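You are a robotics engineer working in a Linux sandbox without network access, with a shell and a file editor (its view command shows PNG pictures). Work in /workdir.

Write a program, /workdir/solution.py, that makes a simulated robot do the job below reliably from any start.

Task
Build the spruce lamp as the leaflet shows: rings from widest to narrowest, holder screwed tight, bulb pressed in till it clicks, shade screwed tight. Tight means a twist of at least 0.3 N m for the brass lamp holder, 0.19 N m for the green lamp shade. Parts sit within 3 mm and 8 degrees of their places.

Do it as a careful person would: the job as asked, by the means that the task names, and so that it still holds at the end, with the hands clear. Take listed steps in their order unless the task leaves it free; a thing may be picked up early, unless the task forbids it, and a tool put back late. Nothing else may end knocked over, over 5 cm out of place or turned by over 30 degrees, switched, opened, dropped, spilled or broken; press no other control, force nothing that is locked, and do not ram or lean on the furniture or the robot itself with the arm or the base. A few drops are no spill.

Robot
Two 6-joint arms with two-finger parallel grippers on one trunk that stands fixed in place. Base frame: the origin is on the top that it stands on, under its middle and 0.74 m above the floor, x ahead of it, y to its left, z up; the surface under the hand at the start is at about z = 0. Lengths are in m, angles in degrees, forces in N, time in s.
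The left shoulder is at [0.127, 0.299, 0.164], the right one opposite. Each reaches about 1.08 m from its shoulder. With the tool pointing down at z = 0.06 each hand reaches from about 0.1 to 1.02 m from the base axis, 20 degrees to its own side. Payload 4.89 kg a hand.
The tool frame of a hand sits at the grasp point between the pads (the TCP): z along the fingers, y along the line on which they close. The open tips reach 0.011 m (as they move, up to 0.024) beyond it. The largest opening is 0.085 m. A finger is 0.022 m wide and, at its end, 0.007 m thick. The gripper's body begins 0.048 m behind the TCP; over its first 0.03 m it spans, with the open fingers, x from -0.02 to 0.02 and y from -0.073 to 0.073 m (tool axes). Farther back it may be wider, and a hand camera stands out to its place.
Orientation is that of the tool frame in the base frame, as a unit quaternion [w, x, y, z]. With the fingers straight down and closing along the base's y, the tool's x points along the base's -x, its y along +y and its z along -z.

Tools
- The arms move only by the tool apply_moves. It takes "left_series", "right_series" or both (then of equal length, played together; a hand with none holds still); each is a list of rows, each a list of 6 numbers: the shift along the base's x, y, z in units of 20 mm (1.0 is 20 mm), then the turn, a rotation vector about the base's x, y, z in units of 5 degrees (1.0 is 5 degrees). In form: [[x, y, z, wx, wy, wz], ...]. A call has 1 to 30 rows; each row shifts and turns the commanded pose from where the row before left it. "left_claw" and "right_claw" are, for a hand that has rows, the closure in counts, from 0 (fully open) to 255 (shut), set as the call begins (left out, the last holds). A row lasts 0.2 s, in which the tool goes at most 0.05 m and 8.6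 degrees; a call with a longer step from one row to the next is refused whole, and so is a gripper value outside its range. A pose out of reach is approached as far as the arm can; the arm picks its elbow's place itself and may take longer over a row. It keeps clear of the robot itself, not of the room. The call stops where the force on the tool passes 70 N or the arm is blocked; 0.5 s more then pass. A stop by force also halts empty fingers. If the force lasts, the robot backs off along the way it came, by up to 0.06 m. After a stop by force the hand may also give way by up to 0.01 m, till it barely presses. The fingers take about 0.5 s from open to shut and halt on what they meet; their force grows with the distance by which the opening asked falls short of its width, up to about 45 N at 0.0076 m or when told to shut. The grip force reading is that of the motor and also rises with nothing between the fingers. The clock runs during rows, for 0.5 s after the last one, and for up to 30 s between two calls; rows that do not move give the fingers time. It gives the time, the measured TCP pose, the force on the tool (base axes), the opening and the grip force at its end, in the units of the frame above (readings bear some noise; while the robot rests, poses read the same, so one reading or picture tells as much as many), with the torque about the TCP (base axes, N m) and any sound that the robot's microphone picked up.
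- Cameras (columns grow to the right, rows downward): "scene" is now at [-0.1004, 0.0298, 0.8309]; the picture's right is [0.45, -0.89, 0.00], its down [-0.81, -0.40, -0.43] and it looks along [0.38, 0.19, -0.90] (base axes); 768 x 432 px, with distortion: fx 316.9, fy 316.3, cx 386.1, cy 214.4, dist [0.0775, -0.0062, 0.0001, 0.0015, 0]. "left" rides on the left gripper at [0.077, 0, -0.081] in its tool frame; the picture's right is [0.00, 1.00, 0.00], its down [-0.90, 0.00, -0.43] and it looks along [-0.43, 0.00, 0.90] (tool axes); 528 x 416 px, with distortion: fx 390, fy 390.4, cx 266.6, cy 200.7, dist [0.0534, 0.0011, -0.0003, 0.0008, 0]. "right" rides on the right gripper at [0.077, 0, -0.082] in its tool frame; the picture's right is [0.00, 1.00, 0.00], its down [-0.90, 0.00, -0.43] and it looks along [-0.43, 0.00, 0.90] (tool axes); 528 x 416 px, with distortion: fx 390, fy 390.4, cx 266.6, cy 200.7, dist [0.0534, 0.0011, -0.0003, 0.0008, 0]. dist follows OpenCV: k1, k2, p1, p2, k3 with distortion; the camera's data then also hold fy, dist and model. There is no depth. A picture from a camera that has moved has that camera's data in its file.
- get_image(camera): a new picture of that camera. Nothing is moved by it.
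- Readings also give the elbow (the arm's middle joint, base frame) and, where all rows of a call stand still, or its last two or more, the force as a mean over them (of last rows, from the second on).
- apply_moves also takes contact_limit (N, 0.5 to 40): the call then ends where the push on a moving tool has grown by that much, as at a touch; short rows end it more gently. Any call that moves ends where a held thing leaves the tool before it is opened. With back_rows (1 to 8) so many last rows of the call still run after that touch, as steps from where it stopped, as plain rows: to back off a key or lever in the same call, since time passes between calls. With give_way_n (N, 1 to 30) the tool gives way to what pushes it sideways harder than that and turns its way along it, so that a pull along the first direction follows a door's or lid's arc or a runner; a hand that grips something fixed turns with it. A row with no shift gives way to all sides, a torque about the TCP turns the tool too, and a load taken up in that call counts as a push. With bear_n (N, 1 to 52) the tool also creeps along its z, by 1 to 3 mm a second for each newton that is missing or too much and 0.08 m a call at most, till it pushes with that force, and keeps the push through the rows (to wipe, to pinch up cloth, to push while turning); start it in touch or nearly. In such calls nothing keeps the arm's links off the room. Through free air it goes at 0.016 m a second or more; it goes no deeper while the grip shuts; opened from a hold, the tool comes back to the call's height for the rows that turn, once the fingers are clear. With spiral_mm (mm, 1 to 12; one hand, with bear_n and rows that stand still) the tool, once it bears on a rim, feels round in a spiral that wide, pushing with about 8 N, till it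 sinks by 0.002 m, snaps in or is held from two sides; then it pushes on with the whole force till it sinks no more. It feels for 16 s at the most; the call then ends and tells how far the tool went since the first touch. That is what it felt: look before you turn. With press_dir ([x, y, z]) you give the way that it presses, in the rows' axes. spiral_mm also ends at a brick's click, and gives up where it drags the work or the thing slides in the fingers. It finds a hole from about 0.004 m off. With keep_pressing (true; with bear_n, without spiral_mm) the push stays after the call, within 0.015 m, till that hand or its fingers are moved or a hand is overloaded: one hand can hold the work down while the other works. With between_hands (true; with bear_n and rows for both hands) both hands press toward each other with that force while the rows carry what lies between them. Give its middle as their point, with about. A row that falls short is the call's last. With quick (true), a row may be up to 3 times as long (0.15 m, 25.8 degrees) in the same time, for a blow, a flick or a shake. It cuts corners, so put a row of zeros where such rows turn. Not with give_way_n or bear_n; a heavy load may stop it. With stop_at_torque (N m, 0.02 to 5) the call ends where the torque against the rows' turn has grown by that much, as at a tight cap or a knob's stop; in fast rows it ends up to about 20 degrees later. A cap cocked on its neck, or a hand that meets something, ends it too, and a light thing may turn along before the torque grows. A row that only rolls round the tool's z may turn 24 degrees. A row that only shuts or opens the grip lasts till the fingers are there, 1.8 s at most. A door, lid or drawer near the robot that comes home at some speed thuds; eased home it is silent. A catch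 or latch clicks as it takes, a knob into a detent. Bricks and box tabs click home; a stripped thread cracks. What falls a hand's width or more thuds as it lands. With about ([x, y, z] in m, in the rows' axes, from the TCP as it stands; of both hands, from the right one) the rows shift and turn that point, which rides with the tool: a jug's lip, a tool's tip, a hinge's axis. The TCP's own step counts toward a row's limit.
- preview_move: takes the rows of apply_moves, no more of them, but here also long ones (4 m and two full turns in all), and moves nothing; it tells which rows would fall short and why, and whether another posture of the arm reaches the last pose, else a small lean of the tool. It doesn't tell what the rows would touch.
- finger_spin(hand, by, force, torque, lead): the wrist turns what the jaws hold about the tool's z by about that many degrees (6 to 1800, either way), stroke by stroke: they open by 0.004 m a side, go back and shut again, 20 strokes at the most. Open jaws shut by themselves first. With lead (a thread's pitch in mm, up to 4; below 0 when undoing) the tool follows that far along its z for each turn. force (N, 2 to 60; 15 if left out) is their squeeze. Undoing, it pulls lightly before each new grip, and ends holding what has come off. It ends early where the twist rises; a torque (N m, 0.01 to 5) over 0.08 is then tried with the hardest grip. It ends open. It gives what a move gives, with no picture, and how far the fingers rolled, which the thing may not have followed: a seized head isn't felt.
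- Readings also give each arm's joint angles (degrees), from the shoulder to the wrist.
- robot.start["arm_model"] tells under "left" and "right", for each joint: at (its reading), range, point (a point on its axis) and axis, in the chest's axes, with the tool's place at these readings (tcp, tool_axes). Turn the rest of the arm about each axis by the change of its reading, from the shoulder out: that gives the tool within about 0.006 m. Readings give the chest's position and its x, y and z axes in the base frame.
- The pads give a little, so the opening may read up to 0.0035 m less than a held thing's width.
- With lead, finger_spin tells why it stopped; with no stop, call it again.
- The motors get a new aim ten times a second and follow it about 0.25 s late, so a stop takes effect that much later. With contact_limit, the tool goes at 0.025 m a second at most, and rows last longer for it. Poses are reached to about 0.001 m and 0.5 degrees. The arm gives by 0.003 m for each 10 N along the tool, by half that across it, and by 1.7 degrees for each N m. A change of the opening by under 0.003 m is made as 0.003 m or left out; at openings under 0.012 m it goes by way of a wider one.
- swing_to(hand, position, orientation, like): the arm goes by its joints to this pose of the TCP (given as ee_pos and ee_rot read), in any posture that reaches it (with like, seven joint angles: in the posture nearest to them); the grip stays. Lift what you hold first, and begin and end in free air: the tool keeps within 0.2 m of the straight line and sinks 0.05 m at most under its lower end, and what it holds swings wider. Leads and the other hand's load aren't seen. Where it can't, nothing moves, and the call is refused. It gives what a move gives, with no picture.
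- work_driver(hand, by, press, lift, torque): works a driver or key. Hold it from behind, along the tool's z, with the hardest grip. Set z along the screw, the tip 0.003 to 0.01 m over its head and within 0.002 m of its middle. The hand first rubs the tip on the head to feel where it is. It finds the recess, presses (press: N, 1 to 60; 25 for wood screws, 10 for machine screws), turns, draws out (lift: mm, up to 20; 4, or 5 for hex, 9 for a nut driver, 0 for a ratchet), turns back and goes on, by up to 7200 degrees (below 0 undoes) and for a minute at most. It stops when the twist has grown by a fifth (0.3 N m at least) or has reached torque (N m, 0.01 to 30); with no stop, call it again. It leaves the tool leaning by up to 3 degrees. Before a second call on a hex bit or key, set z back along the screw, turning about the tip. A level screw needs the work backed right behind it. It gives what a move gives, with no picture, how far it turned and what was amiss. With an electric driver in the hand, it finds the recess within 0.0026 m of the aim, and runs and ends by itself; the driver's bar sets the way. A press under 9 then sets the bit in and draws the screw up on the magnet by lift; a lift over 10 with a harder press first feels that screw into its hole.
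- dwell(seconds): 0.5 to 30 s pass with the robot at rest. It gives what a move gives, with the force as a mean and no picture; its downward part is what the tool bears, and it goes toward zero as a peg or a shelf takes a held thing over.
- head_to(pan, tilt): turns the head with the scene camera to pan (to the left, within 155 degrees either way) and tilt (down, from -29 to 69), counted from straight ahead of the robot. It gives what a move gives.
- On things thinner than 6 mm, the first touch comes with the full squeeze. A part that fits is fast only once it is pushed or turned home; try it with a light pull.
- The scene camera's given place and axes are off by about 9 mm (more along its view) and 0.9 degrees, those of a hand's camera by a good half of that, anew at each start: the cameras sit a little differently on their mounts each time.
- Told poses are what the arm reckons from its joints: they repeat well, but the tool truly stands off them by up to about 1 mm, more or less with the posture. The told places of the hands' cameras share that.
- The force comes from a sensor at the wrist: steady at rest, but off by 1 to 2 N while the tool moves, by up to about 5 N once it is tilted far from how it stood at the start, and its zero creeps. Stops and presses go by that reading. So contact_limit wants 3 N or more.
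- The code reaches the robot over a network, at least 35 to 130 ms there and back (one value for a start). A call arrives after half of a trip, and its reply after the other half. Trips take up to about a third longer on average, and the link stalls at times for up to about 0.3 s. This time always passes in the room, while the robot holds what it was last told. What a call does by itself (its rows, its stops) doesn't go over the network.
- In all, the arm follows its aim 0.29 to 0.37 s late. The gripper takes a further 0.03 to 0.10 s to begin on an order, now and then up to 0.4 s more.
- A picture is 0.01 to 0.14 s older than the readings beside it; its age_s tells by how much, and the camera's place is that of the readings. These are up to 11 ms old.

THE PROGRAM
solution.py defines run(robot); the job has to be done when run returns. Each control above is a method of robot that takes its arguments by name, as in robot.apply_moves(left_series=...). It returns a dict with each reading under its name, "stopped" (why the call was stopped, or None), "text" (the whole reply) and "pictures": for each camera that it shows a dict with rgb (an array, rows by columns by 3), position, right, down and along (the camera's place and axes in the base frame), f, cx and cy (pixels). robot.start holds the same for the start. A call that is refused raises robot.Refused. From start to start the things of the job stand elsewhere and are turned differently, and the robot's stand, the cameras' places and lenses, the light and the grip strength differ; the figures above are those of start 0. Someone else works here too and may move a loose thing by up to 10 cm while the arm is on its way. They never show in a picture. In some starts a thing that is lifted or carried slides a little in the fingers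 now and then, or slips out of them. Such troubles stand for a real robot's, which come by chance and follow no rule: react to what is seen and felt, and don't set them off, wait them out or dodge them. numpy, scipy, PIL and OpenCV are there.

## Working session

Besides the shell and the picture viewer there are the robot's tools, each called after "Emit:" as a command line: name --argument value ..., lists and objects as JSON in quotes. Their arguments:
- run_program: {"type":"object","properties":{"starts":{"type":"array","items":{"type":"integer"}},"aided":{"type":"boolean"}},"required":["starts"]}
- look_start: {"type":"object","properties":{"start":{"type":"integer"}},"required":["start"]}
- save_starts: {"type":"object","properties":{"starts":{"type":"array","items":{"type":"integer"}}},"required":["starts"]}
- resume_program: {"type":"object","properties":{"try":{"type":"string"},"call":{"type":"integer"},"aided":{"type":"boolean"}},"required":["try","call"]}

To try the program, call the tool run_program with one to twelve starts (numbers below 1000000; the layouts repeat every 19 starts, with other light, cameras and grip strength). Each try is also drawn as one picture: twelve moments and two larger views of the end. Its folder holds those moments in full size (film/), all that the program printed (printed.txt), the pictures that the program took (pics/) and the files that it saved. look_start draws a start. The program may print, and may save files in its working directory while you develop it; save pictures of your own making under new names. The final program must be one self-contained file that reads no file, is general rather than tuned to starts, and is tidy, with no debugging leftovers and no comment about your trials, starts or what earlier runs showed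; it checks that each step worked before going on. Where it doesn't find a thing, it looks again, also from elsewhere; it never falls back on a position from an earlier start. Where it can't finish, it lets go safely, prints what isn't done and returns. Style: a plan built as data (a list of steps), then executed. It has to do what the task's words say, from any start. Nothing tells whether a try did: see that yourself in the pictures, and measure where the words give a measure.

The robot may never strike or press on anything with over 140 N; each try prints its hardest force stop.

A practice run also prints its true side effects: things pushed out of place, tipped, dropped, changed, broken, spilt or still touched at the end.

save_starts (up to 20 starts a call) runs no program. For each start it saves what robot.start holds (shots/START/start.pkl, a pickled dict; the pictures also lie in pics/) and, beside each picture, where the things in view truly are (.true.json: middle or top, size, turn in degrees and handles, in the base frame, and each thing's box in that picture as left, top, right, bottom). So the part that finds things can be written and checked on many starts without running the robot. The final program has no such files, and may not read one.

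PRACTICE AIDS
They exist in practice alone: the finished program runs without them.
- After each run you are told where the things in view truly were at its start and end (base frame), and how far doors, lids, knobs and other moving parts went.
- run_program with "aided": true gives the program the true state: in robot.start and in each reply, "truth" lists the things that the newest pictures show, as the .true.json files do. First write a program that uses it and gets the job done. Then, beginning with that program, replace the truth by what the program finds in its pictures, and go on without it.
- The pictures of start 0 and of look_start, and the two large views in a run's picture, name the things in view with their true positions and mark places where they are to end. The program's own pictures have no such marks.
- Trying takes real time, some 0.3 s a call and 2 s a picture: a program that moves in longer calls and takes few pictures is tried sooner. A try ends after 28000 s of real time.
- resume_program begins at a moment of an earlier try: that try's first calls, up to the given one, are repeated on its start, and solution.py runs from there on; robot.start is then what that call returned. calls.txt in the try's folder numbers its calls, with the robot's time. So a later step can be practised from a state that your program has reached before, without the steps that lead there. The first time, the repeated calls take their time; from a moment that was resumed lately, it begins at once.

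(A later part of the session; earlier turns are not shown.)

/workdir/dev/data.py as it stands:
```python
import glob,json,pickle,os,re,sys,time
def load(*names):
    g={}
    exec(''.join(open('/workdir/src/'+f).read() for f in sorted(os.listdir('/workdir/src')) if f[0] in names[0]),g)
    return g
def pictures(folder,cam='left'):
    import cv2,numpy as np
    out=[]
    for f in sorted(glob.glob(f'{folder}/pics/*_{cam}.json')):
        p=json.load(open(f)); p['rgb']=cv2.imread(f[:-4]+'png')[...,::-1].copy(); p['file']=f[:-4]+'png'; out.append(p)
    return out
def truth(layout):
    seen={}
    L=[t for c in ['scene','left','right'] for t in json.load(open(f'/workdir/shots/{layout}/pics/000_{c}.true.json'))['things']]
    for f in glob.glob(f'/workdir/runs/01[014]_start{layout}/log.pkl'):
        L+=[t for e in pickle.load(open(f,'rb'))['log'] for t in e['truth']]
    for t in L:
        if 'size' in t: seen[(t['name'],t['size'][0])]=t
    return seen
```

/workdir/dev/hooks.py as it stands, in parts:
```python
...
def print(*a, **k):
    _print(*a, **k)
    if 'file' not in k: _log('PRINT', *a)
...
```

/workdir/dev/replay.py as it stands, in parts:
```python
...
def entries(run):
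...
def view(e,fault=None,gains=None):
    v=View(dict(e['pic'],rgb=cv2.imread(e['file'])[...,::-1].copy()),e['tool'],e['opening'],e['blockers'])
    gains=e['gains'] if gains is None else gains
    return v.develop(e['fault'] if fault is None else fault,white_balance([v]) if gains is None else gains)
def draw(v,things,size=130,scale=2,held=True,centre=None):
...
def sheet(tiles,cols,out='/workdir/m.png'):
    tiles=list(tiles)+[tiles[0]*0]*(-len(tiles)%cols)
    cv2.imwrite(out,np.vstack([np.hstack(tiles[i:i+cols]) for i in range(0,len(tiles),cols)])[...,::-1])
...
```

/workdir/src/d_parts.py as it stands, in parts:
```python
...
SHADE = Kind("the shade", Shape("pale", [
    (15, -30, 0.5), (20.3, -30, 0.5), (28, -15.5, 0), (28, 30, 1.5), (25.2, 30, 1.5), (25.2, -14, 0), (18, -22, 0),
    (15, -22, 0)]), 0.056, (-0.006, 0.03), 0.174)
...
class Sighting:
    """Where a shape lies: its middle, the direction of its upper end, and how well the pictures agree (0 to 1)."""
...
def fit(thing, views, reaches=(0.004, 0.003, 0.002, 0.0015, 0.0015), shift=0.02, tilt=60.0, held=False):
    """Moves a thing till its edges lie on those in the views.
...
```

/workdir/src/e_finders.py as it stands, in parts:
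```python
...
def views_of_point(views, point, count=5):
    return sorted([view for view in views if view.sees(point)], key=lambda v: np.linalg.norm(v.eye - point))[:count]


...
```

Emit:
run_program --starts '[1,4,5,8,9,10,12,13,14,15,16,18]' --aided true

```text
start 1: the program ran to its end; ended at 482 s after 364 calls; force stops 0; side effects: none; picture: runs/016_start1/film.png
truly, at the start (base frame, m): porcelain scale ring middle [0.593, 0.455, 0.02], turned -68.0 degrees; porcelain scale ring middle [0.176, 0.285, 0.016], turned -35.0 degrees; porcelain scale ring middle [0.498, 0.343, 0.02], turned 37.0 degrees; porcelain scale ring middle [0.462, 0.434, 0.02], turned 48.0 degrees; porcelain scale ring middle [0.299, 0.216, 0.02], turned -135.0 degrees; brass lamp holder middle [0.547, 0.241, 0.014], turned 8.0 degrees; yellow push-in bulb middle [0.44, 0.214, 0.021], turned -162.0 degrees; green lamp shade middle [0.35, 0.076, 0.042], turned 111.0 degrees; lamp foot middle [0.342, 0.29, 0.078], turned -134.0 degrees; lamp work board middle [0.364, 0.269, 0.01], turned -134.0 degrees; lamp leaflet middle [0.57, 0.065, 0.133], turned -134.0 degrees
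truly, at the end (base frame, m): porcelain scale ring middle [0.342, 0.29, 0.042], turned -78.0 degrees; porcelain scale ring middle [0.343, 0.29, 0.058], turned 10.0 degrees; porcelain scale ring middle [0.343, 0.29, 0.074], turned 31.0 degrees; porcelain scale ring middle [0.343, 0.29, 0.09], turned -55.0 degrees; porcelain scale ring middle [0.343, 0.29, 0.106], turned 21.0 degrees; brass lamp holder middle [0.343, 0.29, 0.144], turned 15.0 degrees; yellow push-in bulb middle [0.343, 0.29, 0.17], turned 12.0 degrees; green lamp shade middle [0.343, 0.29, 0.173], turned 146.0 degrees
put ring 4 on the post: the left hand stopped on its way: stopped in row 9 (left hand): the force on the tool changed by as much as was asked
The lamp is built.

start 4: the program ran to its end; ended at 747 s after 587 calls; force stops 0; side effects: none; picture: runs/016_start4/film.png
truly, at the start (base frame, m): porcelain scale ring middle [0.564, 0.332, 0.02], turned 90.0 degrees; porcelain scale ring middle [0.155, 0.125, 0.02], turned -121.0 degrees; porcelain scale ring middle [0.423, 0.381, 0.02], turned -46.0 degrees; porcelain scale ring middle [0.253, 0.315, 0.02], turned 145.0 degrees; porcelain scale ring middle [0.062, 0.117, 0.02], turned -39.0 degrees; porcelain scale ring middle [0.481, 0.353, 0.02], turned -5.0 degrees; brass lamp holder middle [0.419, 0.16, 0.026], turned -52.0 degrees; yellow push-in bulb middle [0.362, 0.012, 0.009], turned 115.0 degrees; green lamp shade middle [0.182, -0.043, 0.042], turned 115.0 degrees; lamp leaflet middle [0.518, 0.019, 0.133], turned -133.0 degrees; lamp foot middle [0.292, 0.226, 0.078], turned -133.0 degrees; lamp work board middle [0.314, 0.206, 0.01], turned -133.0 degrees; water jug middle [0.781, 0.89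, 0.173], turned -113.0 degrees
truly, at the end (base frame, m): porcelain scale ring middle [0.292, 0.226, 0.042], turned 91.0 degrees; porcelain scale ring middle [0.292, 0.226, 0.058], turned -85.0 degrees; porcelain scale ring middle [0.292, 0.226, 0.074], turned -69.0 degrees; porcelain scale ring middle [0.292, 0.226, 0.09], turned 135.0 degrees; porcelain scale ring middle [0.291, 0.226, 0.106], turned 17.0 degrees; brass lamp holder middle [0.292, 0.226, 0.144], turned -65.0 degrees; yellow push-in bulb middle [0.362, 0.012, 0.009], turned 115.0 degrees; green lamp shade middle [0.418, 0.408, 0.042], turned -159.0 degrees
put ring 1 on the post: the fingers closed to 0.0000 m, which is not the width of ring 1
put the bulb in the holder: no hand can get at the bulb
put the bulb in the holder: no hand can get at the bulb
put the bulb in the holder: no hand can get at the bulb
put the bulb in the holder: no hand can get at the bulb
put the bulb in the holder: no hand can get at the bulb
put the bulb in the holder: no hand can get at the bulb
Not done: put the bulb in the holder; press the bulb in till it clicks; put the shade on the holder; screw the shade tight; take the hands away

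start 5: the program ran to its end; ended at 585 s after 377 calls; force stops 0; side effects: none; picture: runs/016_start5/film.png
truly, at the start (base frame, m): porcelain scale ring middle [0.372, 0.379, 0.02], turned 138.0 degrees; porcelain scale ring middle [0.024, 0.145, 0.02], turned -99.0 degrees; porcelain scale ring middle [0.529, 0.459, 0.02], turned -158.0 degrees; porcelain scale ring middle [0.185, 0.376, 0.016], turned -68.0 degrees; porcelain scale ring middle [0.296, 0.494, 0.02], turned 146.0 degrees; porcelain scale ring middle [0.214, 0.426, 0.013], turned 45.0 degrees; brass lamp holder middle [0.43, 0.265, 0.026], turned -3.0 degrees; yellow push-in bulb middle [0.289, 0.1, 0.021], turned -135.0 degrees; green lamp shade middle [0.142, 0.059, 0.042], turned -47.0 degrees; lamp leaflet middle [0.573, 0.184, 0.133], turned -128.0 degrees; lamp work board middle [0.297, 0.29, 0.01], turned -129.0 degrees; lamp foot middle [0.274, 0.309, 0.078], turned -129.0 degrees
truly, at the end (base frame, m): porcelain scale ring middle [0.274, 0.31, 0.042], turned 119.0 degrees; porcelain scale ring middle [0.274, 0.31, 0.058], turned -18.0 degrees; porcelain scale ring middle [0.274, 0.31, 0.074], turned -173.0 degrees; porcelain scale ring middle [0.274, 0.309, 0.09], turned -43.0 degrees; porcelain scale ring middle [0.274, 0.309, 0.106], turned 104.0 degrees; brass lamp holder middle [0.274, 0.31, 0.144], turned -15.0 degrees; yellow push-in bulb middle [0.274, 0.31, 0.17], turned -17.0 degrees; green lamp shade middle [0.274, 0.31, 0.173], turned 4.0 degrees
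The lamp is built.

start 8: the program ran to its end; ended at 477 s after 336 calls; force stops 0; side effects: none; picture: runs/016_start8/film.png
truly, at the start (base frame, m): porcelain scale ring middle [0.503, 0.497, 0.02], turned 116.0 degrees; porcelain scale ring middle [0.095, 0.093, 0.017], turned -125.0 degrees; porcelain scale ring middle [0.537, 0.279, 0.02], turned 157.0 degrees; porcelain scale ring middle [0.42, 0.339, 0.02], turned 117.0 degrees; porcelain scale ring middle [0.62, 0.325, 0.013], turned 37.0 degrees; brass lamp holder middle [0.438, 0.148, 0.014], turned -146.0 degrees; yellow push-in bulb middle [0.427, 0.26, 0.021], turned 71.0 degrees; green lamp shade middle [0.234, 0.118, 0.042], turned 141.0 degrees; lamp leaflet middle [0.533, 0.057, 0.133], turned -140.0 degrees
truly, at the end (base frame, m): porcelain scale ring middle [0.325, 0.301, 0.042], turned 98.0 degrees; porcelain scale ring middle [0.325, 0.3, 0.058], turned -15.0 degrees; porcelain scale ring middle [0.325, 0.301, 0.074], turned -60.0 degrees; porcelain scale ring middle [0.325, 0.3, 0.09], turned 161.0 degrees; porcelain scale ring middle [0.325, 0.301, 0.106], turned 113.0 degrees; brass lamp holder middle [0.325, 0.301, 0.144], turned -142.0 degrees; yellow push-in bulb middle [0.325, 0.301, 0.17], turned -20.0 degrees; green lamp shade middle [0.325, 0.301, 0.173], turned 168.0 degrees
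The lamp is built.

start 9: the program ran to its end; ended at 820 s after 591 calls; force stops 0; side effects: none; picture: runs/016_start9/film.png
truly, at the start (base frame, m): porcelain scale ring middle [0.547, 0.443, 0.018], turned 159.0 degrees; porcelain scale ring middle [0.032, 0.142, 0.017], turned 108.0 degrees; porcelain scale ring middle [0.395, 0.406, 0.02], turned -166.0 degrees; porcelain scale ring middle [0.236, 0.371, 0.016], turned -145.0 degrees; porcelain scale ring middle [0.078, 0.066, 0.02], turned -161.0 degrees; porcelain scale ring middle [0.455, 0.461, 0.02], turned 102.0 degrees; brass lamp holder middle [0.435, 0.278, 0.026], turned -89.0 degrees; yellow push-in bulb middle [0.163, 0.004, 0.021], turned 158.0 degrees; green lamp shade middle [0.207, 0.091, 0.042], turned -42.0 degrees; lamp leaflet middle [0.574, 0.121, 0.133], turned -133.0 degrees; lamp work board middle [0.308, 0.244, 0.01], turned -132.0 degrees; lamp foot middle [0.286, 0.264, 0.078], turned -132.0 degrees
truly, at the end (base frame, m): porcelain scale ring middle [0.285, 0.264, 0.042], turned 122.0 degrees; porcelain scale ring middle [0.285, 0.264, 0.058], turned 164.0 degrees; porcelain scale ring middle [0.286, 0.264, 0.074], turned 160.0 degrees; porcelain scale ring middle [0.286, 0.264, 0.09], turned -135.0 degrees; porcelain scale ring middle [0.286, 0.264, 0.106], turned -109.0 degrees; brass lamp holder middle [0.286, 0.264, 0.144], turned -91.0 degrees; yellow push-in bulb middle [0.286, 0.264, 0.17], turned 13.0 degrees; green lamp shade middle [0.286, 0.264, 0.173], turned -7.0 degrees
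put ring 5 on the post: the fingers closed to 0.0000 m, which is not the width of ring 5
put the holder on the post: the the holder slipped out of the fingers
put the shade on the holder: the shade catches 0.003 m short of its place
put the shade on the holder: the shade is not found
The lamp is built.

start 10: the program ran to its end; ended at 1801 s after 1313 calls; force stops 0; side effects: none; picture: runs/016_start10/film.png
truly, at the start (base frame, m): porcelain scale ring middle [0.329, 0.44, 0.016], turned 21.0 degrees; porcelain scale ring middle [0.198, 0.21, 0.02], turned 146.0 degrees; porcelain scale ring middle [0.594, 0.373, 0.02], turned 29.0 degrees; porcelain scale ring middle [0.612, 0.463, 0.015], turned -76.0 degrees; porcelain scale ring middle [0.55, 0.497, 0.02], turned 169.0 degrees; brass lamp holder middle [0.397, 0.145, 0.026], turned -10.0 degrees; yellow push-in bulb middle [0.387, 0.248, 0.021], turned 90.0 degrees; green lamp shade middle [0.268, 0.048, 0.042], turned -119.0 degrees; lamp foot middle [0.34, 0.299, 0.078], turned -139.0 degrees; lamp leaflet middle [0.536, 0.066, 0.133], turned -140.0 degrees; lamp work board middle [0.36, 0.277, 0.01], turned -139.0 degrees
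truly, at the end (base frame, m): porcelain scale ring middle [0.341, 0.3, 0.042], turned 42.0 degrees; porcelain scale ring middle [0.34, 0.299, 0.058], turned 170.0 degrees; porcelain scale ring middle [0.341, 0.3, 0.074], turned 22.0 degrees; porcelain scale ring middle [0.34, 0.299, 0.09], turned -104.0 degrees; porcelain scale ring middle [0.341, 0.299, 0.106], turned 118.0 degrees; brass lamp holder middle [0.34, 0.299, 0.144], turned -8.0 degrees; yellow push-in bulb middle [0.387, 0.248, 0.021], turned 90.0 degrees; green lamp shade middle [0.206, 0.088, 0.042], turned -120.0 degrees
put the bulb in the holder: the bulb does not come to lie well
put the bulb in the holder: the bulb does not come to lie well
put the bulb in the holder: the bulb does not come to lie well
put the bulb in the holder: the bulb does not come to lie well
put the bulb in the holder: the bulb does not come to lie well
put the bulb in the holder: the bulb does not come to lie well
Not done: put the bulb in the holder; press the bulb in till it clicks; put the shade on the holder; screw the shade tight; take the hands away

start 12: the program ran to its end; ended at 483 s after 352 calls; force stops 0; side effects: none; picture: runs/016_start12/film.png
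truly, at the start (base frame, m): porcelain scale ring middle [0.525, 0.446, 0.02], turned 108.0 degrees; porcelain scale ring middle [0.022, 0.107, 0.018], turned -142.0 degrees; porcelain scale ring middle [0.541, 0.284, 0.02], turned 126.0 degrees; porcelain scale ring middle [0.162, 0.27, 0.02], turned -106.0 degrees; porcelain scale ring middle [0.378, 0.331, 0.02], turned 169.0 degrees; porcelain scale ring middle [0.346, 0.465, 0.014], turned 86.0 degrees; brass lamp holder middle [0.462, 0.258, 0.026], turned 100.0 degrees; yellow push-in bulb middle [0.426, 0.125, 0.009], turned -125.0 degrees; green lamp shade middle [0.271, 0.071, 0.042], turned -13.0 degrees; lamp foot middle [0.297, 0.263, 0.078], turned -136.0 degrees; lamp leaflet middle [0.518, 0.032, 0.133], turned -136.0 degrees; lamp work board middle [0.318, 0.242, 0.01], turned -136.0 degrees
truly, at the end (base frame, m): porcelain scale ring middle [0.296, 0.263, 0.042], turned 84.0 degrees; porcelain scale ring middle [0.296, 0.263, 0.058], turned 13.0 degrees; porcelain scale ring middle [0.297, 0.263, 0.074], turned 129.0 degrees; porcelain scale ring middle [0.296, 0.263, 0.09], turned -80.0 degrees; porcelain scale ring middle [0.296, 0.263, 0.106], turned 161.0 degrees; brass lamp holder middle [0.297, 0.263, 0.144], turned 63.0 degrees; yellow push-in bulb middle [0.297, 0.263, 0.17], turned -5.0 degrees; green lamp shade middle [0.297, 0.263, 0.173], turned 22.0 degrees
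The lamp is built.

start 13: the program ran to its end; ended at 470 s after 344 calls; force stops 0; side effects: none; picture: runs/016_start13/film.png
truly, at the start (base frame, m): porcelain scale ring middle [0.384, 0.336, 0.02], turned -57.0 degrees; porcelain scale ring middle [0.198, 0.143, 0.02], turned -65.0 degrees; porcelain scale ring middle [0.276, 0.33, 0.017], turned 52.0 degrees; porcelain scale ring middle [0.543, 0.402, 0.02], turned -136.0 degrees; porcelain scale ring middle [0.295, 0.143, 0.02], turned -14.0 degrees; porcelain scale ring middle [0.529, 0.275, 0.02], turned 121.0 degrees; brass lamp holder middle [0.383, 0.099, 0.026], turned -107.0 degrees; yellow push-in bulb middle [0.429, 0.166, 0.021], turned 93.0 degrees; green lamp shade middle [0.241, 0.04, 0.042], turned -135.0 degrees; lamp leaflet middle [0.529, 0.008, 0.133], turned -146.0 degrees; lamp work board middle [0.351, 0.212, 0.01], turned -141.0 degrees; lamp foot middle [0.332, 0.235, 0.078], turned -141.0 degrees
truly, at the end (base frame, m): porcelain scale ring middle [0.332, 0.236, 0.042], turned -87.0 degrees; porcelain scale ring middle [0.332, 0.236, 0.058], turned -38.0 degrees; porcelain scale ring middle [0.332, 0.236, 0.074], turned 76.0 degrees; porcelain scale ring middle [0.332, 0.236, 0.09], turned -157.0 degrees; porcelain scale ring middle [0.333, 0.236, 0.106], turned -10.0 degrees; brass lamp holder middle [0.332, 0.236, 0.144], turned -121.0 degrees; yellow push-in bulb middle [0.332, 0.236, 0.17], turned -34.0 degrees; green lamp shade middle [0.332, 0.236, 0.173], turned -103.0 degrees
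The lamp is built.

start 14: the program ran to its end; ended at 657 s after 452 calls; force stops 0; side effects: none; picture: runs/016_start14/film.png
truly, at the start (base frame, m): porcelain scale ring middle [0.364, 0.44, 0.02], turned -105.0 degrees; porcelain scale ring middle [0.152, 0.235, 0.02], turned -34.0 degrees; porcelain scale ring middle [0.586, 0.483, 0.02], turned -132.0 degrees; porcelain scale ring middle [0.587, 0.324, 0.02], turned -136.0 degrees; porcelain scale ring middle [0.449, 0.397, 0.02], turned -86.0 degrees; porcelain scale ring middle [0.629, 0.408, 0.02], turned 55.0 degrees; brass lamp holder middle [0.534, 0.272, 0.026], turned 83.0 degrees; yellow push-in bulb middle [0.466, 0.176, 0.009], turned 149.0 degrees; green lamp shade middle [0.349, 0.152, 0.042], turned 11.0 degrees; lamp foot middle [0.348, 0.306, 0.078], turned -139.0 degrees; lamp leaflet middle [0.501, 0.004, 0.133], turned -140.0 degrees; lamp work board middle [0.368, 0.283, 0.01], turned -139.0 degrees
truly, at the end (base frame, m): porcelain scale ring middle [0.347, 0.306, 0.042], turned -143.0 degrees; porcelain scale ring middle [0.348, 0.306, 0.058], turned -9.0 degrees; porcelain scale ring middle [0.348, 0.306, 0.074], turned -164.0 degrees; porcelain scale ring middle [0.348, 0.306, 0.09], turned -135.0 degrees; porcelain scale ring middle [0.348, 0.306, 0.106], turned -105.0 degrees; brass lamp holder middle [0.348, 0.306, 0.144], turned 64.0 degrees; yellow push-in bulb middle [0.348, 0.306, 0.17], turned -19.0 degrees; green lamp shade middle [0.348, 0.306, 0.173], turned 39.0 degrees
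put ring 3 on the post: the fingers closed to 0.0000 m, which is not the width of ring 3
put the shade on the holder: the shade catches 0.002 m short of its place
The lamp is built.

start 15: the program ran to its end; ended at 614 s after 402 calls; force stops 0; side effects: none; picture: runs/016_start15/film.png
truly, at the start (base frame, m): porcelain scale ring middle [0.605, 0.241, 0.017], turned -151.0 degrees; porcelain scale ring middle [0.066, 0.109, 0.02], turned -51.0 degrees; porcelain scale ring middle [0.178, 0.234, 0.02], turned 54.0 degrees; porcelain scale ring middle [0.326, 0.381, 0.015], turned -148.0 degrees; porcelain scale ring middle [0.246, 0.284, 0.02], turned 11.0 degrees; porcelain scale ring middle [0.526, 0.175, 0.014], turned 63.0 degrees; brass lamp holder middle [0.407, 0.169, 0.026], turned 108.0 degrees; yellow push-in bulb middle [0.296, 0.062, 0.021], turned 76.0 degrees; green lamp shade middle [0.294, -0.057, 0.031], turned 91.0 degrees; lamp leaflet middle [0.502, -0.048, 0.133], turned -140.0 degrees; lamp work board middle [0.326, 0.194, 0.01], turned -141.0 degrees; lamp foot middle [0.307, 0.218, 0.078], turned -141.0 degrees
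truly, at the end (base frame, m): porcelain scale ring middle [0.307, 0.218, 0.042], turned -150.0 degrees; porcelain scale ring middle [0.306, 0.218, 0.058], turned 0.0 degrees; porcelain scale ring middle [0.306, 0.218, 0.074], turned 60.0 degrees; porcelain scale ring middle [0.306, 0.218, 0.09], turned -141.0 degrees; porcelain scale ring middle [0.306, 0.217, 0.106], turned 21.0 degrees; brass lamp holder middle [0.306, 0.218, 0.144], turned 85.0 degrees; yellow push-in bulb middle [0.306, 0.218, 0.17], turned -43.0 degrees; green lamp shade middle [0.306, 0.218, 0.173], turned -65.0 degrees
put the shade on the holder: the left hand stopped on its way: stopped in row 13 (left hand): the force on the tool changed by as much as was asked
The lamp is built.

start 16: the program ran to its end; ended at 882 s after 614 calls; force stops 0; side effects: none; picture: runs/016_start16/film.png
truly, at the start (base frame, m): porcelain scale ring middle [0.547, 0.41, 0.019], turned 126.0 degrees; porcelain scale ring middle [0.018, 0.148, 0.015], turned -144.0 degrees; porcelain scale ring middle [0.518, 0.227, 0.02], turned 34.0 degrees; porcelain scale ring middle [0.16, 0.247, 0.02], turned 39.0 degrees; porcelain scale ring middle [0.08, 0.193, 0.016], turned -108.0 degrees; porcelain scale ring middle [0.441, 0.431, 0.02], turned -103.0 degrees; brass lamp holder middle [0.261, -0.034, 0.02], turned 113.0 degrees; yellow push-in bulb middle [0.282, 0.141, 0.021], turned 76.0 degrees; green lamp shade middle [0.386, 0.134, 0.042], turned -12.0 degrees; lamp leaflet middle [0.567, 0.051, 0.133], turned -141.0 degrees; lamp work board middle [0.313, 0.215, 0.01], turned -138.0 degrees; lamp foot middle [0.294, 0.237, 0.078], turned -138.0 degrees
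truly, at the end (base frame, m): porcelain scale ring middle [0.294, 0.237, 0.042], turned 98.0 degrees; porcelain scale ring middle [0.294, 0.237, 0.058], turned -63.0 degrees; porcelain scale ring middle [0.294, 0.237, 0.074], turned 29.0 degrees; porcelain scale ring middle [0.294, 0.237, 0.09], turned 40.0 degrees; porcelain scale ring middle [0.294, 0.237, 0.106], turned -37.0 degrees; brass lamp holder middle [0.294, 0.237, 0.144], turned 128.0 degrees; yellow push-in bulb middle [0.294, 0.237, 0.17], turned -64.0 degrees; green lamp shade middle [0.294, 0.237, 0.173], turned -16.0 degrees
put the bulb in the holder: the fingers closed to 0.0000 m, which is not the width of the bulb
put the bulb in the holder: the bulb sits too awkwardly in the fingers
put the shade on the holder: the shade catches 0.002 m short of its place
put the shade on the holder: the shade catches 0.002 m short of its place
put the shade on the holder: the shade catches 0.002 m short of its place
The lamp is built.

start 18: the program ran to its end; ended at 488 s after 343 calls; force stops 0; side effects: none; picture: runs/016_start18/film.png
truly, at the start (base frame, m): porcelain scale ring middle [0.542, 0.221, 0.017], turned -5.0 degrees; porcelain scale ring middle [0.054, 0.156, 0.018], turned -64.0 degrees; porcelain scale ring middle [0.626, 0.369, 0.02], turned -117.0 degrees; porcelain scale ring middle [0.38, 0.389, 0.02], turned 80.0 degrees; porcelain scale ring middle [0.396, 0.303, 0.02], turned 72.0 degrees; porcelain scale ring middle [0.508, 0.327, 0.02], turned 9.0 degrees; brass lamp holder middle [0.452, 0.161, 0.026], turned -112.0 degrees; yellow push-in bulb middle [0.333, 0.1, 0.021], turned 116.0 degrees; green lamp shade middle [0.364, 0.013, 0.034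], turned 43.0 degrees; lamp leaflet middle [0.553, 0.014, 0.133], turned -139.0 degrees
truly, at the end (base frame, m): porcelain scale ring middle [0.325, 0.257, 0.042], turned 2.0 degrees; porcelain scale ring middle [0.325, 0.256, 0.058], turned 1.0 degrees; porcelain scale ring middle [0.325, 0.257, 0.074], turned -140.0 degrees; porcelain scale ring middle [0.325, 0.257, 0.09], turned 50.0 degrees; porcelain scale ring middle [0.325, 0.257, 0.106], turned 43.0 degrees; brass lamp holder middle [0.325, 0.257, 0.144], turned -134.0 degrees; yellow push-in bulb middle [0.325, 0.257, 0.17], turned -4.0 degrees; green lamp shade middle [0.325, 0.257, 0.173], turned 102.0 degrees
The lamp is built.
```

```bash
cd /workdir; f(){ awk "/$2/{f=1} f" runs/016_start$1/log.txt | cut -c1-${4:-170} | grep -v 'sight_lamp\|stack_top' | head -$3; }; echo == 4; f 4 'turn_stroke True' 12; echo == 10;  f 10 'turn_stroke True' 10; echo == 9; f 9 'approach left the holder' 60 260 | grep -v turn_stroke
```

```text
== 4
 352.3 turn_stroke True roll 53 z 0.1563 [91]-14 17 16 21 19 26 29 32 33 41 45 .29 .22 .20 52 .44 .20 .21 54 .52 .30 .38 59 .53 .47 .28
 356.1 sight_on_lamp #53 the holder z 0.1441 tilt 0.4 score 0.78 err [0.2 0.2 0.1] true tilt 0
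 356.1 approach none
 356.1 approach none
 365.0 approach left the shade lean 0 in hand [ 0.  -0.  17.9] [0. 0.] spare 16
 370.8 send set_opening ['left_claw']   p [182.1 -42.4  60.5] roll -6 F [-0.4  0.   3. ] Tz 0.0 w 0.0559
 372.5 measure_grip #55 the shade in hand [-0.5 -0.  18.1] [-0.6  0. ] tilt 0.5 score 0.63 err [ 0.5 -0.3 -0.3] true tilt 0
 380.1 send follow ['contact_limit'] stopped in row 12 (left hand): the force on the tool changed  p [418.  408.5  60.3] roll -5 F [0.8 0.  1. ] Tz 0.01 w 0.0559
 383.0 set_down p [417.2 408.2 120.3] lean 0
 407.1 find_loose #63 fault [ 0.4  0.3 -0.9] bulb 0.57 e1.2 t91/90 | shade 0.43 e1.4
 407.1 approach none
 407.1 approach none
== 10
 405.0 turn_stroke True roll 57 z 0.1553 [92]-14 16 18 21 23 26 30 33 38 41 45 .39 .31 .29 49 .41 .36 .30 55 .40 .44 .38
 409.2 sight_on_lamp #52 the holder z 0.1438 tilt 0.3 score 0.89 err [-0.2  0.2 -0.2] true tilt 0
 409.2 approach none
 409.2 approach none
 419.1 approach left the shade lean 0 in hand [ 0.   0.  17.9] [0. 0.] spare 16
 425.7 send set_opening ['left_claw']   p [267.1  47.5  60. ] roll -6 F [0.3 0.2 0.6] Tz 0.02 w 0.055
 427.7 measure_grip #54 the shade in hand [-0.1  0.1 17.6] [0.6 0.3] tilt 0.6 score 0.61 err [-0.4 -0.1  0.9] true tilt 0
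 432.7 send follow ['contact_limit'] stopped in row 12 (left hand): the force on the tool changed  p [206.   86.6  59.9] roll -0 F [-0.1  0.3  0.8] Tz 0.02 w 0.055
 435.9 set_down p [205.9  86.6 119.9] lean 1
 461.4 find_loose #62 fault [ 0.1  1.7 -0.6] bulb 0.79 e0.6 t91/90 | shade 0.85 e0.8
== 9
 279.8 approach left the holder lean 0 in hand [ 0.  -0.  11.6] [-0. -0.] spare 16
 285.9 send set_opening ['left_claw']   p [436.2 277.9  36.8] roll -2 F [-0.2  0.1  0.1] Tz 0.0 w 0.04
 287.8 PRINT put the holder on the post: the the holder slipped out of the fingers
 318.2 find_loose #55 fault [-0.4 -2.5  5.2] holder 0.73 e0.0 | bulb 0.72 e2.1 t100/90 | shade 0.73 e0.7
 323.8 approach left the holder lean 0 in hand [ 0.   0.  11.6] [0. 0.] spare 16
 329.9 send set_opening ['left_claw']   p [436.2 280.4  37.9] roll -29 F [0.  0.4 0.2] Tz 0.01 w 0.04
 331.7 measure_grip #57 the holder in hand [-0.1  0.  12.6] [-0.6  0.1] tilt 0.4 score 0.70 err [ 1.   0.  -0.9] true tilt 0
 333.8 measure_grip #58 the holder in hand [-0.1  0.3 12.9] [-1.2  0.1] tilt 0.6 score 0.77 err [ 1.1  0.4 -0.6] true tilt 0
 335.4 measure_grip #59 the holder in hand [-0.2  0.2 13. ] [-1.2 -0. ] tilt 0.4 score 0.77 err [ 1.1  0.5 -1.2] true tilt 1
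 340.0 lower_onto_lamp z 0.1475 F [ 0.8 -1.5  0.7]
 344.1 sight_on_lamp #60 the holder z 0.1483 tilt 0.3 score 0.83 err [0.1 0.6 0.3] true tilt 0
 345.6 sight_on_lamp #61 the holder z 0.1484 tilt 0.5 score 0.80 err [-0.   0.6  0.4] true tilt 0
 441.6 sight_on_lamp #62 the holder z 0.1430 tilt 0.2 score 0.81 err [ 0.1  0.3 -1. ] true tilt 0
 446.3 approach left the bulb lean 10 in hand [-5.   0.  19.4] [57.3 -0. ] spare 16
 451.9 send set_opening ['left_claw']   p [158.9  -4.   41.9] roll 132 F [ 0.1 -0.1 -0.2] Tz 0.02 w 0.0172
 453.6 measure_grip #64 the bulb in hand [-6.   0.2 23.7] [56.9 -0.1] tilt 92.8 score 0.58 err [-0.1  0.7 -1.4] true tilt 90
 460.5 measure_grip #65 the bulb in hand [-5.7  0.1 23.7] [56.8  0.5] tilt 1.1 score 0.46 err [-1.6  0.3 -0.8] true tilt 3
 464.8 lower_onto_lamp z 0.1708 F [ 0.8  1.2 -3.6]
 471.5 send press_till_click []  snap p [307.9 263.6 178.4] roll 1 F [ 2.3  0.4 12.5] Tz 0.33 w 0.0172
 479.4 sight_on_lamp #66 the bulb z 0.1707 tilt 0.1 score 0.53 err [-0.5  0.3  0.7] true tilt 0
 483.4 approach left the shade lean 0 in hand [-0.  -0.  17.9] [0. 0.] spare 16
 489.6 send set_opening ['left_claw']   p [207.   90.2  60.4] roll 1 F [ 0.1 -0.1  1.1] Tz 0.01 w 0.0561
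 491.4 measure_grip #68 the shade in hand [ 1.1  0.3 18.2] [0.3 0.2] tilt 0.4 score 0.73 err [0.3 0.2 0.1] true tilt 0
 494.6 measure_grip #69 the shade in hand [ 1.5  0.2 17. ] [0.6 0. ] tilt 0.6 score 0.71 err [-0.3  0.1  1.7] true tilt 1
 496.2 measure_grip #70 the shade in hand [ 1.9  0.  15.9] [1.2 0.1] tilt 0.6 score 0.71 err [-0.9 -0.3  3.1] true tilt 1
 502.3 send follow ['contact_limit'] stopped in row 17 (left hand): the force on the tool changed  p [287.6 264.1 197.8] roll 5 F [-1.9 -0.4  1. ] Tz 0.01 w 0.0561
 519.7 send lower_onto_lamp ['bear_n', 'spiral_mm', 'press_dir']   p [286.9 264.4 198. ] roll 5 F [ 1.3 -3.4  7.5] Tz 0.06 w 0.0561 | chest axes: [[1.0, 0.0, 0.0001], [0.0, 1.0, 0.0001], [-0.0001, -0.0001, 1.0]]
 519.7 PRINT put the shade on the holder: the shade catches 0.003 m short of its place
 529.7 send follow ['contact_limit'] stopped in row 11 (left hand): the force on the tool changed  p [416.4 364.6  60.4] roll 2 F [0.  0.  0.9] Tz 0.01 w 0.0561
 532.8 set_down p [417.8 364.6 120.6] lean 1
 559.2 find_loose #78 fault [-0.4 -2.5  5.2] shade MISSING ([0.415, 0.364, 0.042], 0)
 562.2 sight_on_lamp #79 the shade NONE
 622.8 find_loose #97 fault [-0.4 -2.5  5.2] shade MISSING ([0.415, 0.364, 0.042], 0)
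 622.8 PRINT put the shade on the holder: the shade is not found
 651.2 find_loose #105 fault [-0.4 -2.5  5.2] shade MISSING ([0.415, 0.364, 0.042], 0)
 654.1 sight_on_lamp #106 the shade NONE
 711.1 find_loose #123 fault [-0.4 -2.5  5.2] shade 0.62 e0.2
 718.8 approach left the shade lean 0 in hand [ 0.   0.  21.9] [0. 0.] spare 16
 725.1 send set_opening ['left_claw']   p [415.3 364.1  65.2] roll -5 F [-1.1 -0.3  3.6] Tz 0.01 w 0.0552
 726.9 measure_grip #125 the shade in hand [ 0.3  0.3 23.1] [0. 0.] tilt 0.2 score 0.78 err [-0.6  0.3  0.2] true tilt 0
 729.4 measure_grip #126 the shade in hand [ 0.5  0.4 22.6] [0. 0.] tilt 0.1 score 0.72 err [-0.5  0.7  0.5] true tilt 0
 730.9 measure_grip #127 the shade in hand [ 0.5  0.4 22.1] [ 0.2 -0. ] tilt 0.3 score 0.69 err [-0.2  0.9  1.1] true tilt 0
 737.2 send follow ['contact_limit'] stopped in row 17 (left hand): the force on the tool changed  p [286.3 263.3 202.8] roll -9 F [-1.3  1.6  1.4] Tz 0.0 w 0.0552
 737.2 lower_onto_lamp z 0.1807 F [-1.3  1.6  1.4]
 741.5 sight_on_lamp #128 the shade z 0.1796 tilt 0.4 score 0.80 err [ 0.8 -0.1  0.6] true tilt 0
 743.0 sight_on_lamp #129 the shade z 0.1796 tilt 0.3 score 0.77 err [ 0.8 -0.1  0.6] true tilt 0
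 809.8 sight_on_lamp #130 the shade z 0.1734 tilt 0.2 score 0.82 err [-0.5 -0.1  0.4] true tilt 0
 819.9 PRINT The lamp is built.
```

```bash
cd /workdir && cat > dev/t.py <<'E'
from replay import *
tiles=[]
for run,p in (('016_start4',[0.362,0.012,0.009]),('016_start10',[0.387,0.248,0.021])):
    E=entries(run); V=[view(e,E[9]['fault'],E[9]['gains']) for e in E[:8]]; p=np.array(p)
    for v in views_of_point(V,p,4): tiles.append(draw(v,[],190,1.7,centre=p))
sheet(tiles,4)
E
python dev/t.py
```

```text
(no output)
```

View /workdir/m.png

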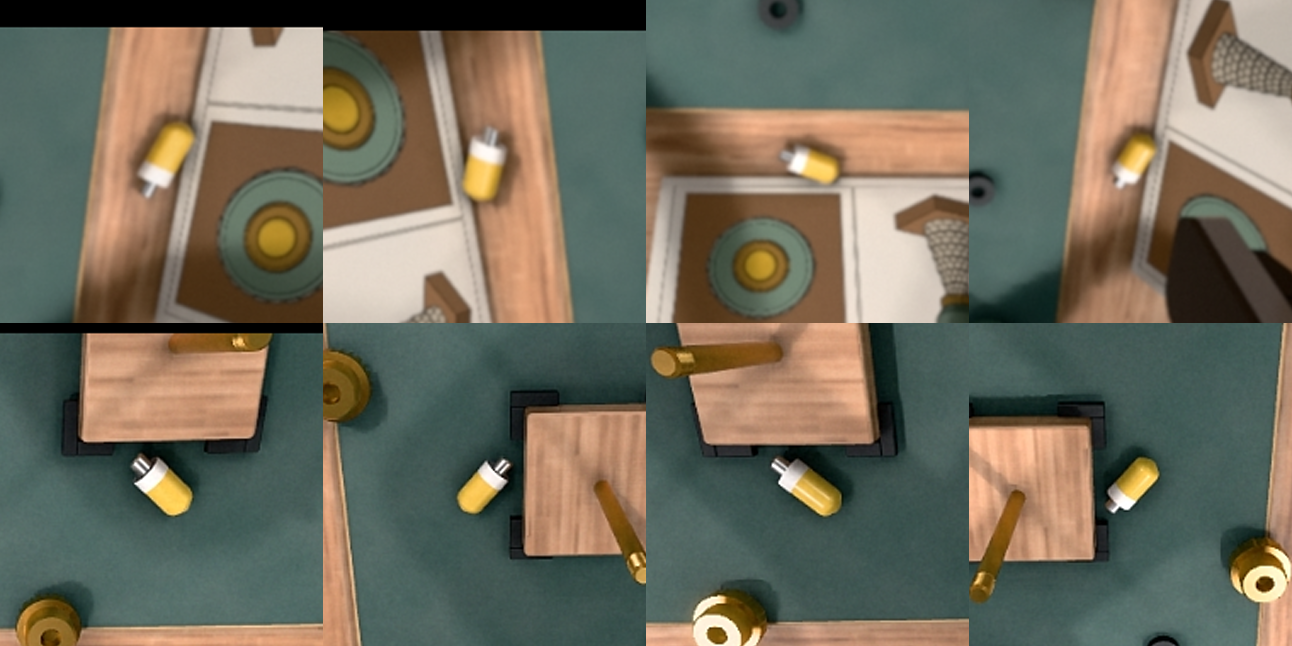

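```bash
cd /workdir && grep -h 'turn_stroke True' runs/016_start{1,5,8,12,13}/log.txt | cut -c1-220; g(){ grep -B$3 -A$4 "$2" runs/016_start$1/log.txt | cut -c1-200 | grep -v 'sight_lamp\|stack_top'; }; echo == 1; g 1 'PRINT put' 2 2; echo == 15; g 15 'PRINT put' 3 4; echo == 16; g 16 'PRINT put the bulb' 7 3; echo; grep -c PREVIEW runs/016_*/log.txt | grep -v ':0'; grep -h PREVIEW runs/016_*/log.txt | head -3; grep 'spiral' runs/016_*/log.txt | cut -c9-150; echo == 5; grep 'approach\|set_down' runs/016_start5/log.txt
```

```text
 336.3 turn_stroke True roll 54 z 0.1549 [92]-12 16 15 19 24 27 29 32 38 41 45 42 44 58 .58 .45 .22
 469.1 turn_stroke True roll 100 z 0.1945 [123]-19 22 23 29 32 .23 .17 .13 32 .22 .25 .20 34 .23 .24 .20 33 .25 .19 .16 50 .35 .28 .23
 404.6 turn_stroke True roll 54 z 0.1549 [90]-16 10 16 23 16 19 34 35 42 33 34 56 .31 .40 .36 60 .52 .35 .25
 569.9 turn_stroke True roll 103 z 0.1946 [122]-24 24 28 .20 .15 .12 28 .19 .15 .12 32 .23 .17 .15 33 .24 .20 .16 32 .23 .19 .15 47 .39 .29 .22
 319.0 turn_stroke True roll 54 z 0.1559 [89]-13 16 17 19 21 23 28 31 34 33 40 45 .43 .37 .25 53 .37 .47 .34
 463.7 turn_stroke True roll 100 z 0.1955 [123]-21 22 24 29 .19 .14 .12 31 .21 .16 .12 32 .21 .15 .13 34 .24 .24 .19 35 .25 .19 .14 43 .33 .25 .19
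 326.8 turn_stroke True roll 48 z 0.1562 [92]-12 15 17 11 21 25 24 33 37 39 45 .39 .33 .28 48 .43 .38 .31 53 .45 .39 .34 48 .27 .52 .25 62 .46 .27 .29 63 .62 .48 .15
 469.6 turn_stroke True roll 102 z 0.1949 [123]-22 23 26 .20 .16 .13 28 .19 .15 .14 30 .22 .17 .15 34 .27 .22 .17 31 .24 .19 .16 52 .39 .28 .22
 307.3 turn_stroke True roll 57 z 0.1552 [83]-21 25 27 33 28 39 45 .39 .32 .27 50 .49 .29 .41 52 .40 .44 .43 58 .52 .47 .48
 456.5 turn_stroke True roll 100 z 0.1950 [124]-19 22 25 28 .21 .17 .15 30 .23 .23 .18 32 .24 .18 .16 34 .25 .21 .18 37 .27 .21 .18 52 .38 .28 .24
== 1
 124.2 approach left ring 4 lean 20 in hand [-0.   0.  19.7] [19.6 -0. ] spare 16
 126.6 send follow ['contact_limit'] stopped in row 9 (left hand): the force on the tool changed   p [270.4 326.6  83.3] roll -20 F [0.5 0.6 1.4] Tz 0.04 w 0.0559
 126.6 PRINT put ring 4 on the post: the left hand stopped on its way: stopped in row 9 (left hand): the force on the tool changed by as much as was asked
 153.5 find_loose #31 fault [0.4 4.3 3.3] 4 0.76 e0.6 | 5 0.75 e0.7 | 6 0.73 e0.7 | holder 0.66 e1.0 | bulb 0.76 e0.8 t88/90 | shade 0.63 e1.0
 160.3 approach left ring 4 lean 20 in hand [ 0.   0.  19.7] [19.6 -0. ] spare 16
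== 15
 423.9 send press_till_click []  snap p [306.9 217.4 214.8] roll -1 F [-3.3  0.2 29.4] Tz -0.02 w 0.0
 431.9 approach left the shade lean 21 in hand [ 9.2 -0.  17.6] [-43.9   0. ] spare 16
 435.2 send follow ['contact_limit'] stopped in row 13 (left hand): the force on the tool changed  p [310.9 -76.1  69.1] roll 0 F [ 0.5 -0.4  0.1] Tz 0.0 w 0.072
 435.2 PRINT put the shade on the holder: the left hand stopped on its way: stopped in row 13 (left hand): the force on the tool changed by as much as was asked
 464.7 find_loose #58 fault [-0.4 -0.4  4.1] shade 0.63 e0.6 t75/75
 473.2 approach left the shade lean 16 in hand [-8.8 -0.  19. ] [56.4  0. ] spare 16
 479.4 send set_opening ['left_claw']   p [297.9 -68.4  49.3] roll -169 F [-0.9 -0.8  0.2] Tz 0.02 w 0.056
 481.4 measure_grip #60 the shade in hand [-9.6  0.  18.4] [56.6  0.5] tilt 75.9 score 0.58 err [ 0.8 -0.1  1. ] true tilt 76
== 16
 354.7 approach left the bulb lean 0 in hand [ 0.   0.  15.4] [ 0.  57.3] spare 16
 360.6 send set_opening ['left_claw']   p [282.2 141.1  37.1] roll 106 F [1.1 0.6 1.5] Tz 0.03 w 0.0421
 362.6 measure_grip #46 the bulb in hand [-4.4  0.7 16.5] [-2.8 57.2] tilt 92.7 score 0.68 err [ 0.5  1.3 -0.6] true tilt 89
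 370.6 set_down p [151.   61.8  96.1] lean 3
 396.9 find_loose #54 fault [-2.3 -2.2  3.4] bulb 0.80 e0.9 t90/90 | shade 0.70 e0.9
 403.3 approach left the bulb lean 10 in hand [-4.9  0.  20.3] [56.4 -0. ] spare 16
 408.8 send set_opening ['left_claw']   p [143.1  72.4  41.4] roll 27 F [0.9 0.4 0.8] Tz -0.01 w 0.0
 408.8 PRINT put the bulb in the holder: the fingers closed to 0.0000 m, which is not the width of the bulb
 438.1 find_loose #63 fault [-2.3 -2.2  3.4] bulb 0.77 e0.6 t90/90 | shade 0.72 e0.9
 443.9 approach left the bulb lean 20 in hand [-4.7  0.  19.7] [53.8 -0. ] spare 16
 449.2 send set_opening ['left_claw']   p [163.  133.9  41.7] roll 8 F [0.7 0.6 1.5] Tz 0.1 w 0.0177
 450.9 measure_grip #65 the bulb in hand [-6.4  0.6 20.3] [53.7  0.5] tilt 90.2 score 0.58 err [ 1.  -0.1 -0.2] true tilt 90
 457.5 measure_grip #66 the bulb in hand [-6.6  0.4 20.3] [53.4  0.3] tilt 0.8 score 0.40 err [ 0.4 -0.2 -0.1] true tilt 1
 457.5 PRINT put the bulb in the holder: the bulb sits too awkwardly in the fingers
 472.2 set_down p [160.7  48.1  97.4] lean 21
 496.3 find_loose #74 fault [-2.3 -2.2  3.4] bulb 0.81 e0.6 t90/90 | shade 0.70 e1.0
 502.2 approach left the bulb lean 10 in hand [-4.9  0.  20.3] [56.4 -0. ] spare 16

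_start12/log.txt:  99.1 send lower_onto_lamp ['bear_n', 'spiral_mm', 'press_dir']   p [293.9 261.6  84.2] roll 49 F [ 0.6 -1.1 -0.2] Tz 0.05 w
_start14/log.txt: 202.6 send lower_onto_lamp ['bear_n', 'spiral_mm', 'press_dir'] stopped in row 2 (left hand): it sank and bears again, or is
_start14/log.txt: 503.1 send lower_onto_lamp ['bear_n', 'spiral_mm', 'press_dir']   p [348.1 305.9 197.7] roll -4 F [-2.9 -0.1  7.9] Tz -0.01 
_start15/log.txt:  71.3 send lower_onto_lamp ['bear_n', 'spiral_mm', 'press_dir'] stopped in row 2 (left hand): it sank and bears again, or is
_start15/log.txt: 370.6 send lower_onto_lamp ['bear_n', 'spiral_mm', 'press_dir'] stopped in row 2 (left hand): it sank and bears again, or is
_start15/log.txt: 515.4 send lower_onto_lamp ['bear_n', 'spiral_mm', 'press_dir']   p [322.5 212.6 192. ] roll -0 F [ 2.8 -4.4  5. ] Tz -0.31 
_start16/log.txt: 187.0 send lower_onto_lamp ['bear_n', 'spiral_mm', 'press_dir'] stopped in row 2 (left hand): it sank and bears again, or is
_start16/log.txt: 581.2 send lower_onto_lamp ['bear_n', 'spiral_mm', 'press_dir']   p [294.8 237.  198.7] roll -3 F [ 0.7 -0.9  9.5] Tz -0.01 
_start16/log.txt: 658.6 send lower_onto_lamp ['bear_n', 'spiral_mm', 'press_dir']   p [294.4 236.9 197.4] roll -4 F [4.1 0.7 7.8] Tz -0.04 w 0
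_start16/log.txt: 736.6 send lower_onto_lamp ['bear_n', 'spiral_mm', 'press_dir']   p [294.6 236.6 197.9] roll -3 F [3.4 0.1 8. ] Tz -0.03 w 0
_start18/log.txt: 365.9 send lower_onto_lamp ['bear_n', 'spiral_mm', 'press_dir']   p [343.4 251.6 179.5] roll 0 F [ 0.3 -7.2  8.1] Tz -0.59 w
_start4/log.txt: 239.8 send lower_onto_lamp ['bear_n', 'spiral_mm', 'press_dir'] stopped in row 2 (left hand): it sank and bears again, or is 
_start5/log.txt: 132.2 send lower_onto_lamp ['bear_n', 'spiral_mm', 'press_dir'] stopped in row 2 (left hand): it sank and bears again, or is 
_start5/log.txt: 184.3 send lower_onto_lamp ['bear_n', 'spiral_mm', 'press_dir']   p [286.  312.2 103.6] roll 3 F [ 1.9 -4.3 10.3] Tz -0.61 w 
_start5/log.txt: 493.2 send lower_onto_lamp ['bear_n', 'spiral_mm', 'press_dir']   p [273.5 308.8 197.8] roll 8 F [ 3.7 -3.5  7.4] Tz 0.05 w 0
_start9/log.txt: 270.7 send lower_onto_lamp ['bear_n', 'spiral_mm', 'press_dir']   p [286.5 265.7 142. ] roll 3 F [-6.7 -4.2 10.6] Tz 0.01 w 0
_start9/log.txt: 519.7 send lower_onto_lamp ['bear_n', 'spiral_mm', 'press_dir']   p [286.9 264.4 198. ] roll 5 F [ 1.3 -3.4  7.5] Tz 0.06 w 0
== 5
  45.6 approach left ring 1 lean 0 in hand [ 0.   0.  14.3] [-0.  0.] spare 16
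  73.3 approach left ring 2 lean 0 in hand [ 0.   0.  15.6] [ 0. -0.] spare 16
 104.2 approach left ring 3 lean 0 in hand [ 0.  -0.  16.8] [ 0. -0.] spare 16
 141.1 approach left ring 4 lean 39 in hand [-6.  -0.  17.7] [49.6 -0. ] spare 10
 194.4 approach left ring 5 lean 10 in hand [-3.  -0.  18.4] [ 9.9 -0. ] spare 16
 217.3 approach none
 224.3 approach left ring 6 lean 29 in hand [-3.  0. 19.] [53.8 -0. ] spare 16
 242.0 set_down p [488.6 480.1  66.6] lean 66
 276.7 approach left ring 6 lean 0 in hand [ 0.  0. 19.] [0. 0.] spare 16
 302.1 approach left the holder lean 0 in hand [ 0.   0.  11.6] [0. 0.] spare 16
 413.9 approach left the bulb lean 10 in hand [-4.9  0.  20.3] [56.4 -0. ] spare 16
 456.6 approach left the shade lean 0 in hand [-0.   0.  17.9] [-0. -0.] spare 16
```

```bash
cd /workdir && cat > dev/t.py <<'E'
from replay import *
tiles=[];m=[]
E=entries('016_start9'); V=[view(e) for e in E[71:79]]; p=np.array([0.415,0.364,0.042])
for v in views_of_point(V,p,5):
    tiles.append(draw(v,[],170,1.5,centre=p)); rgb=v.rgb; v.rgb=np.uint8(np.dstack([v.colours['pale']]*3)*255); m.append(draw(v,[],170,1.5,centre=p)); v.rgb=rgb
print(fit(Sighting(SHADE.shape,p,Z),views_of_point(V,p,5)))
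sheet(tiles+m,len(tiles))
E
python dev/t.py
```

```text
Sighting(shape=<Shape object at 0x7ff9d6ddc250>, centre=array([0.4, 0.4, 0. ]), axis=array([ 0., -0.,  1.]), score=0.5746913018766013)
```

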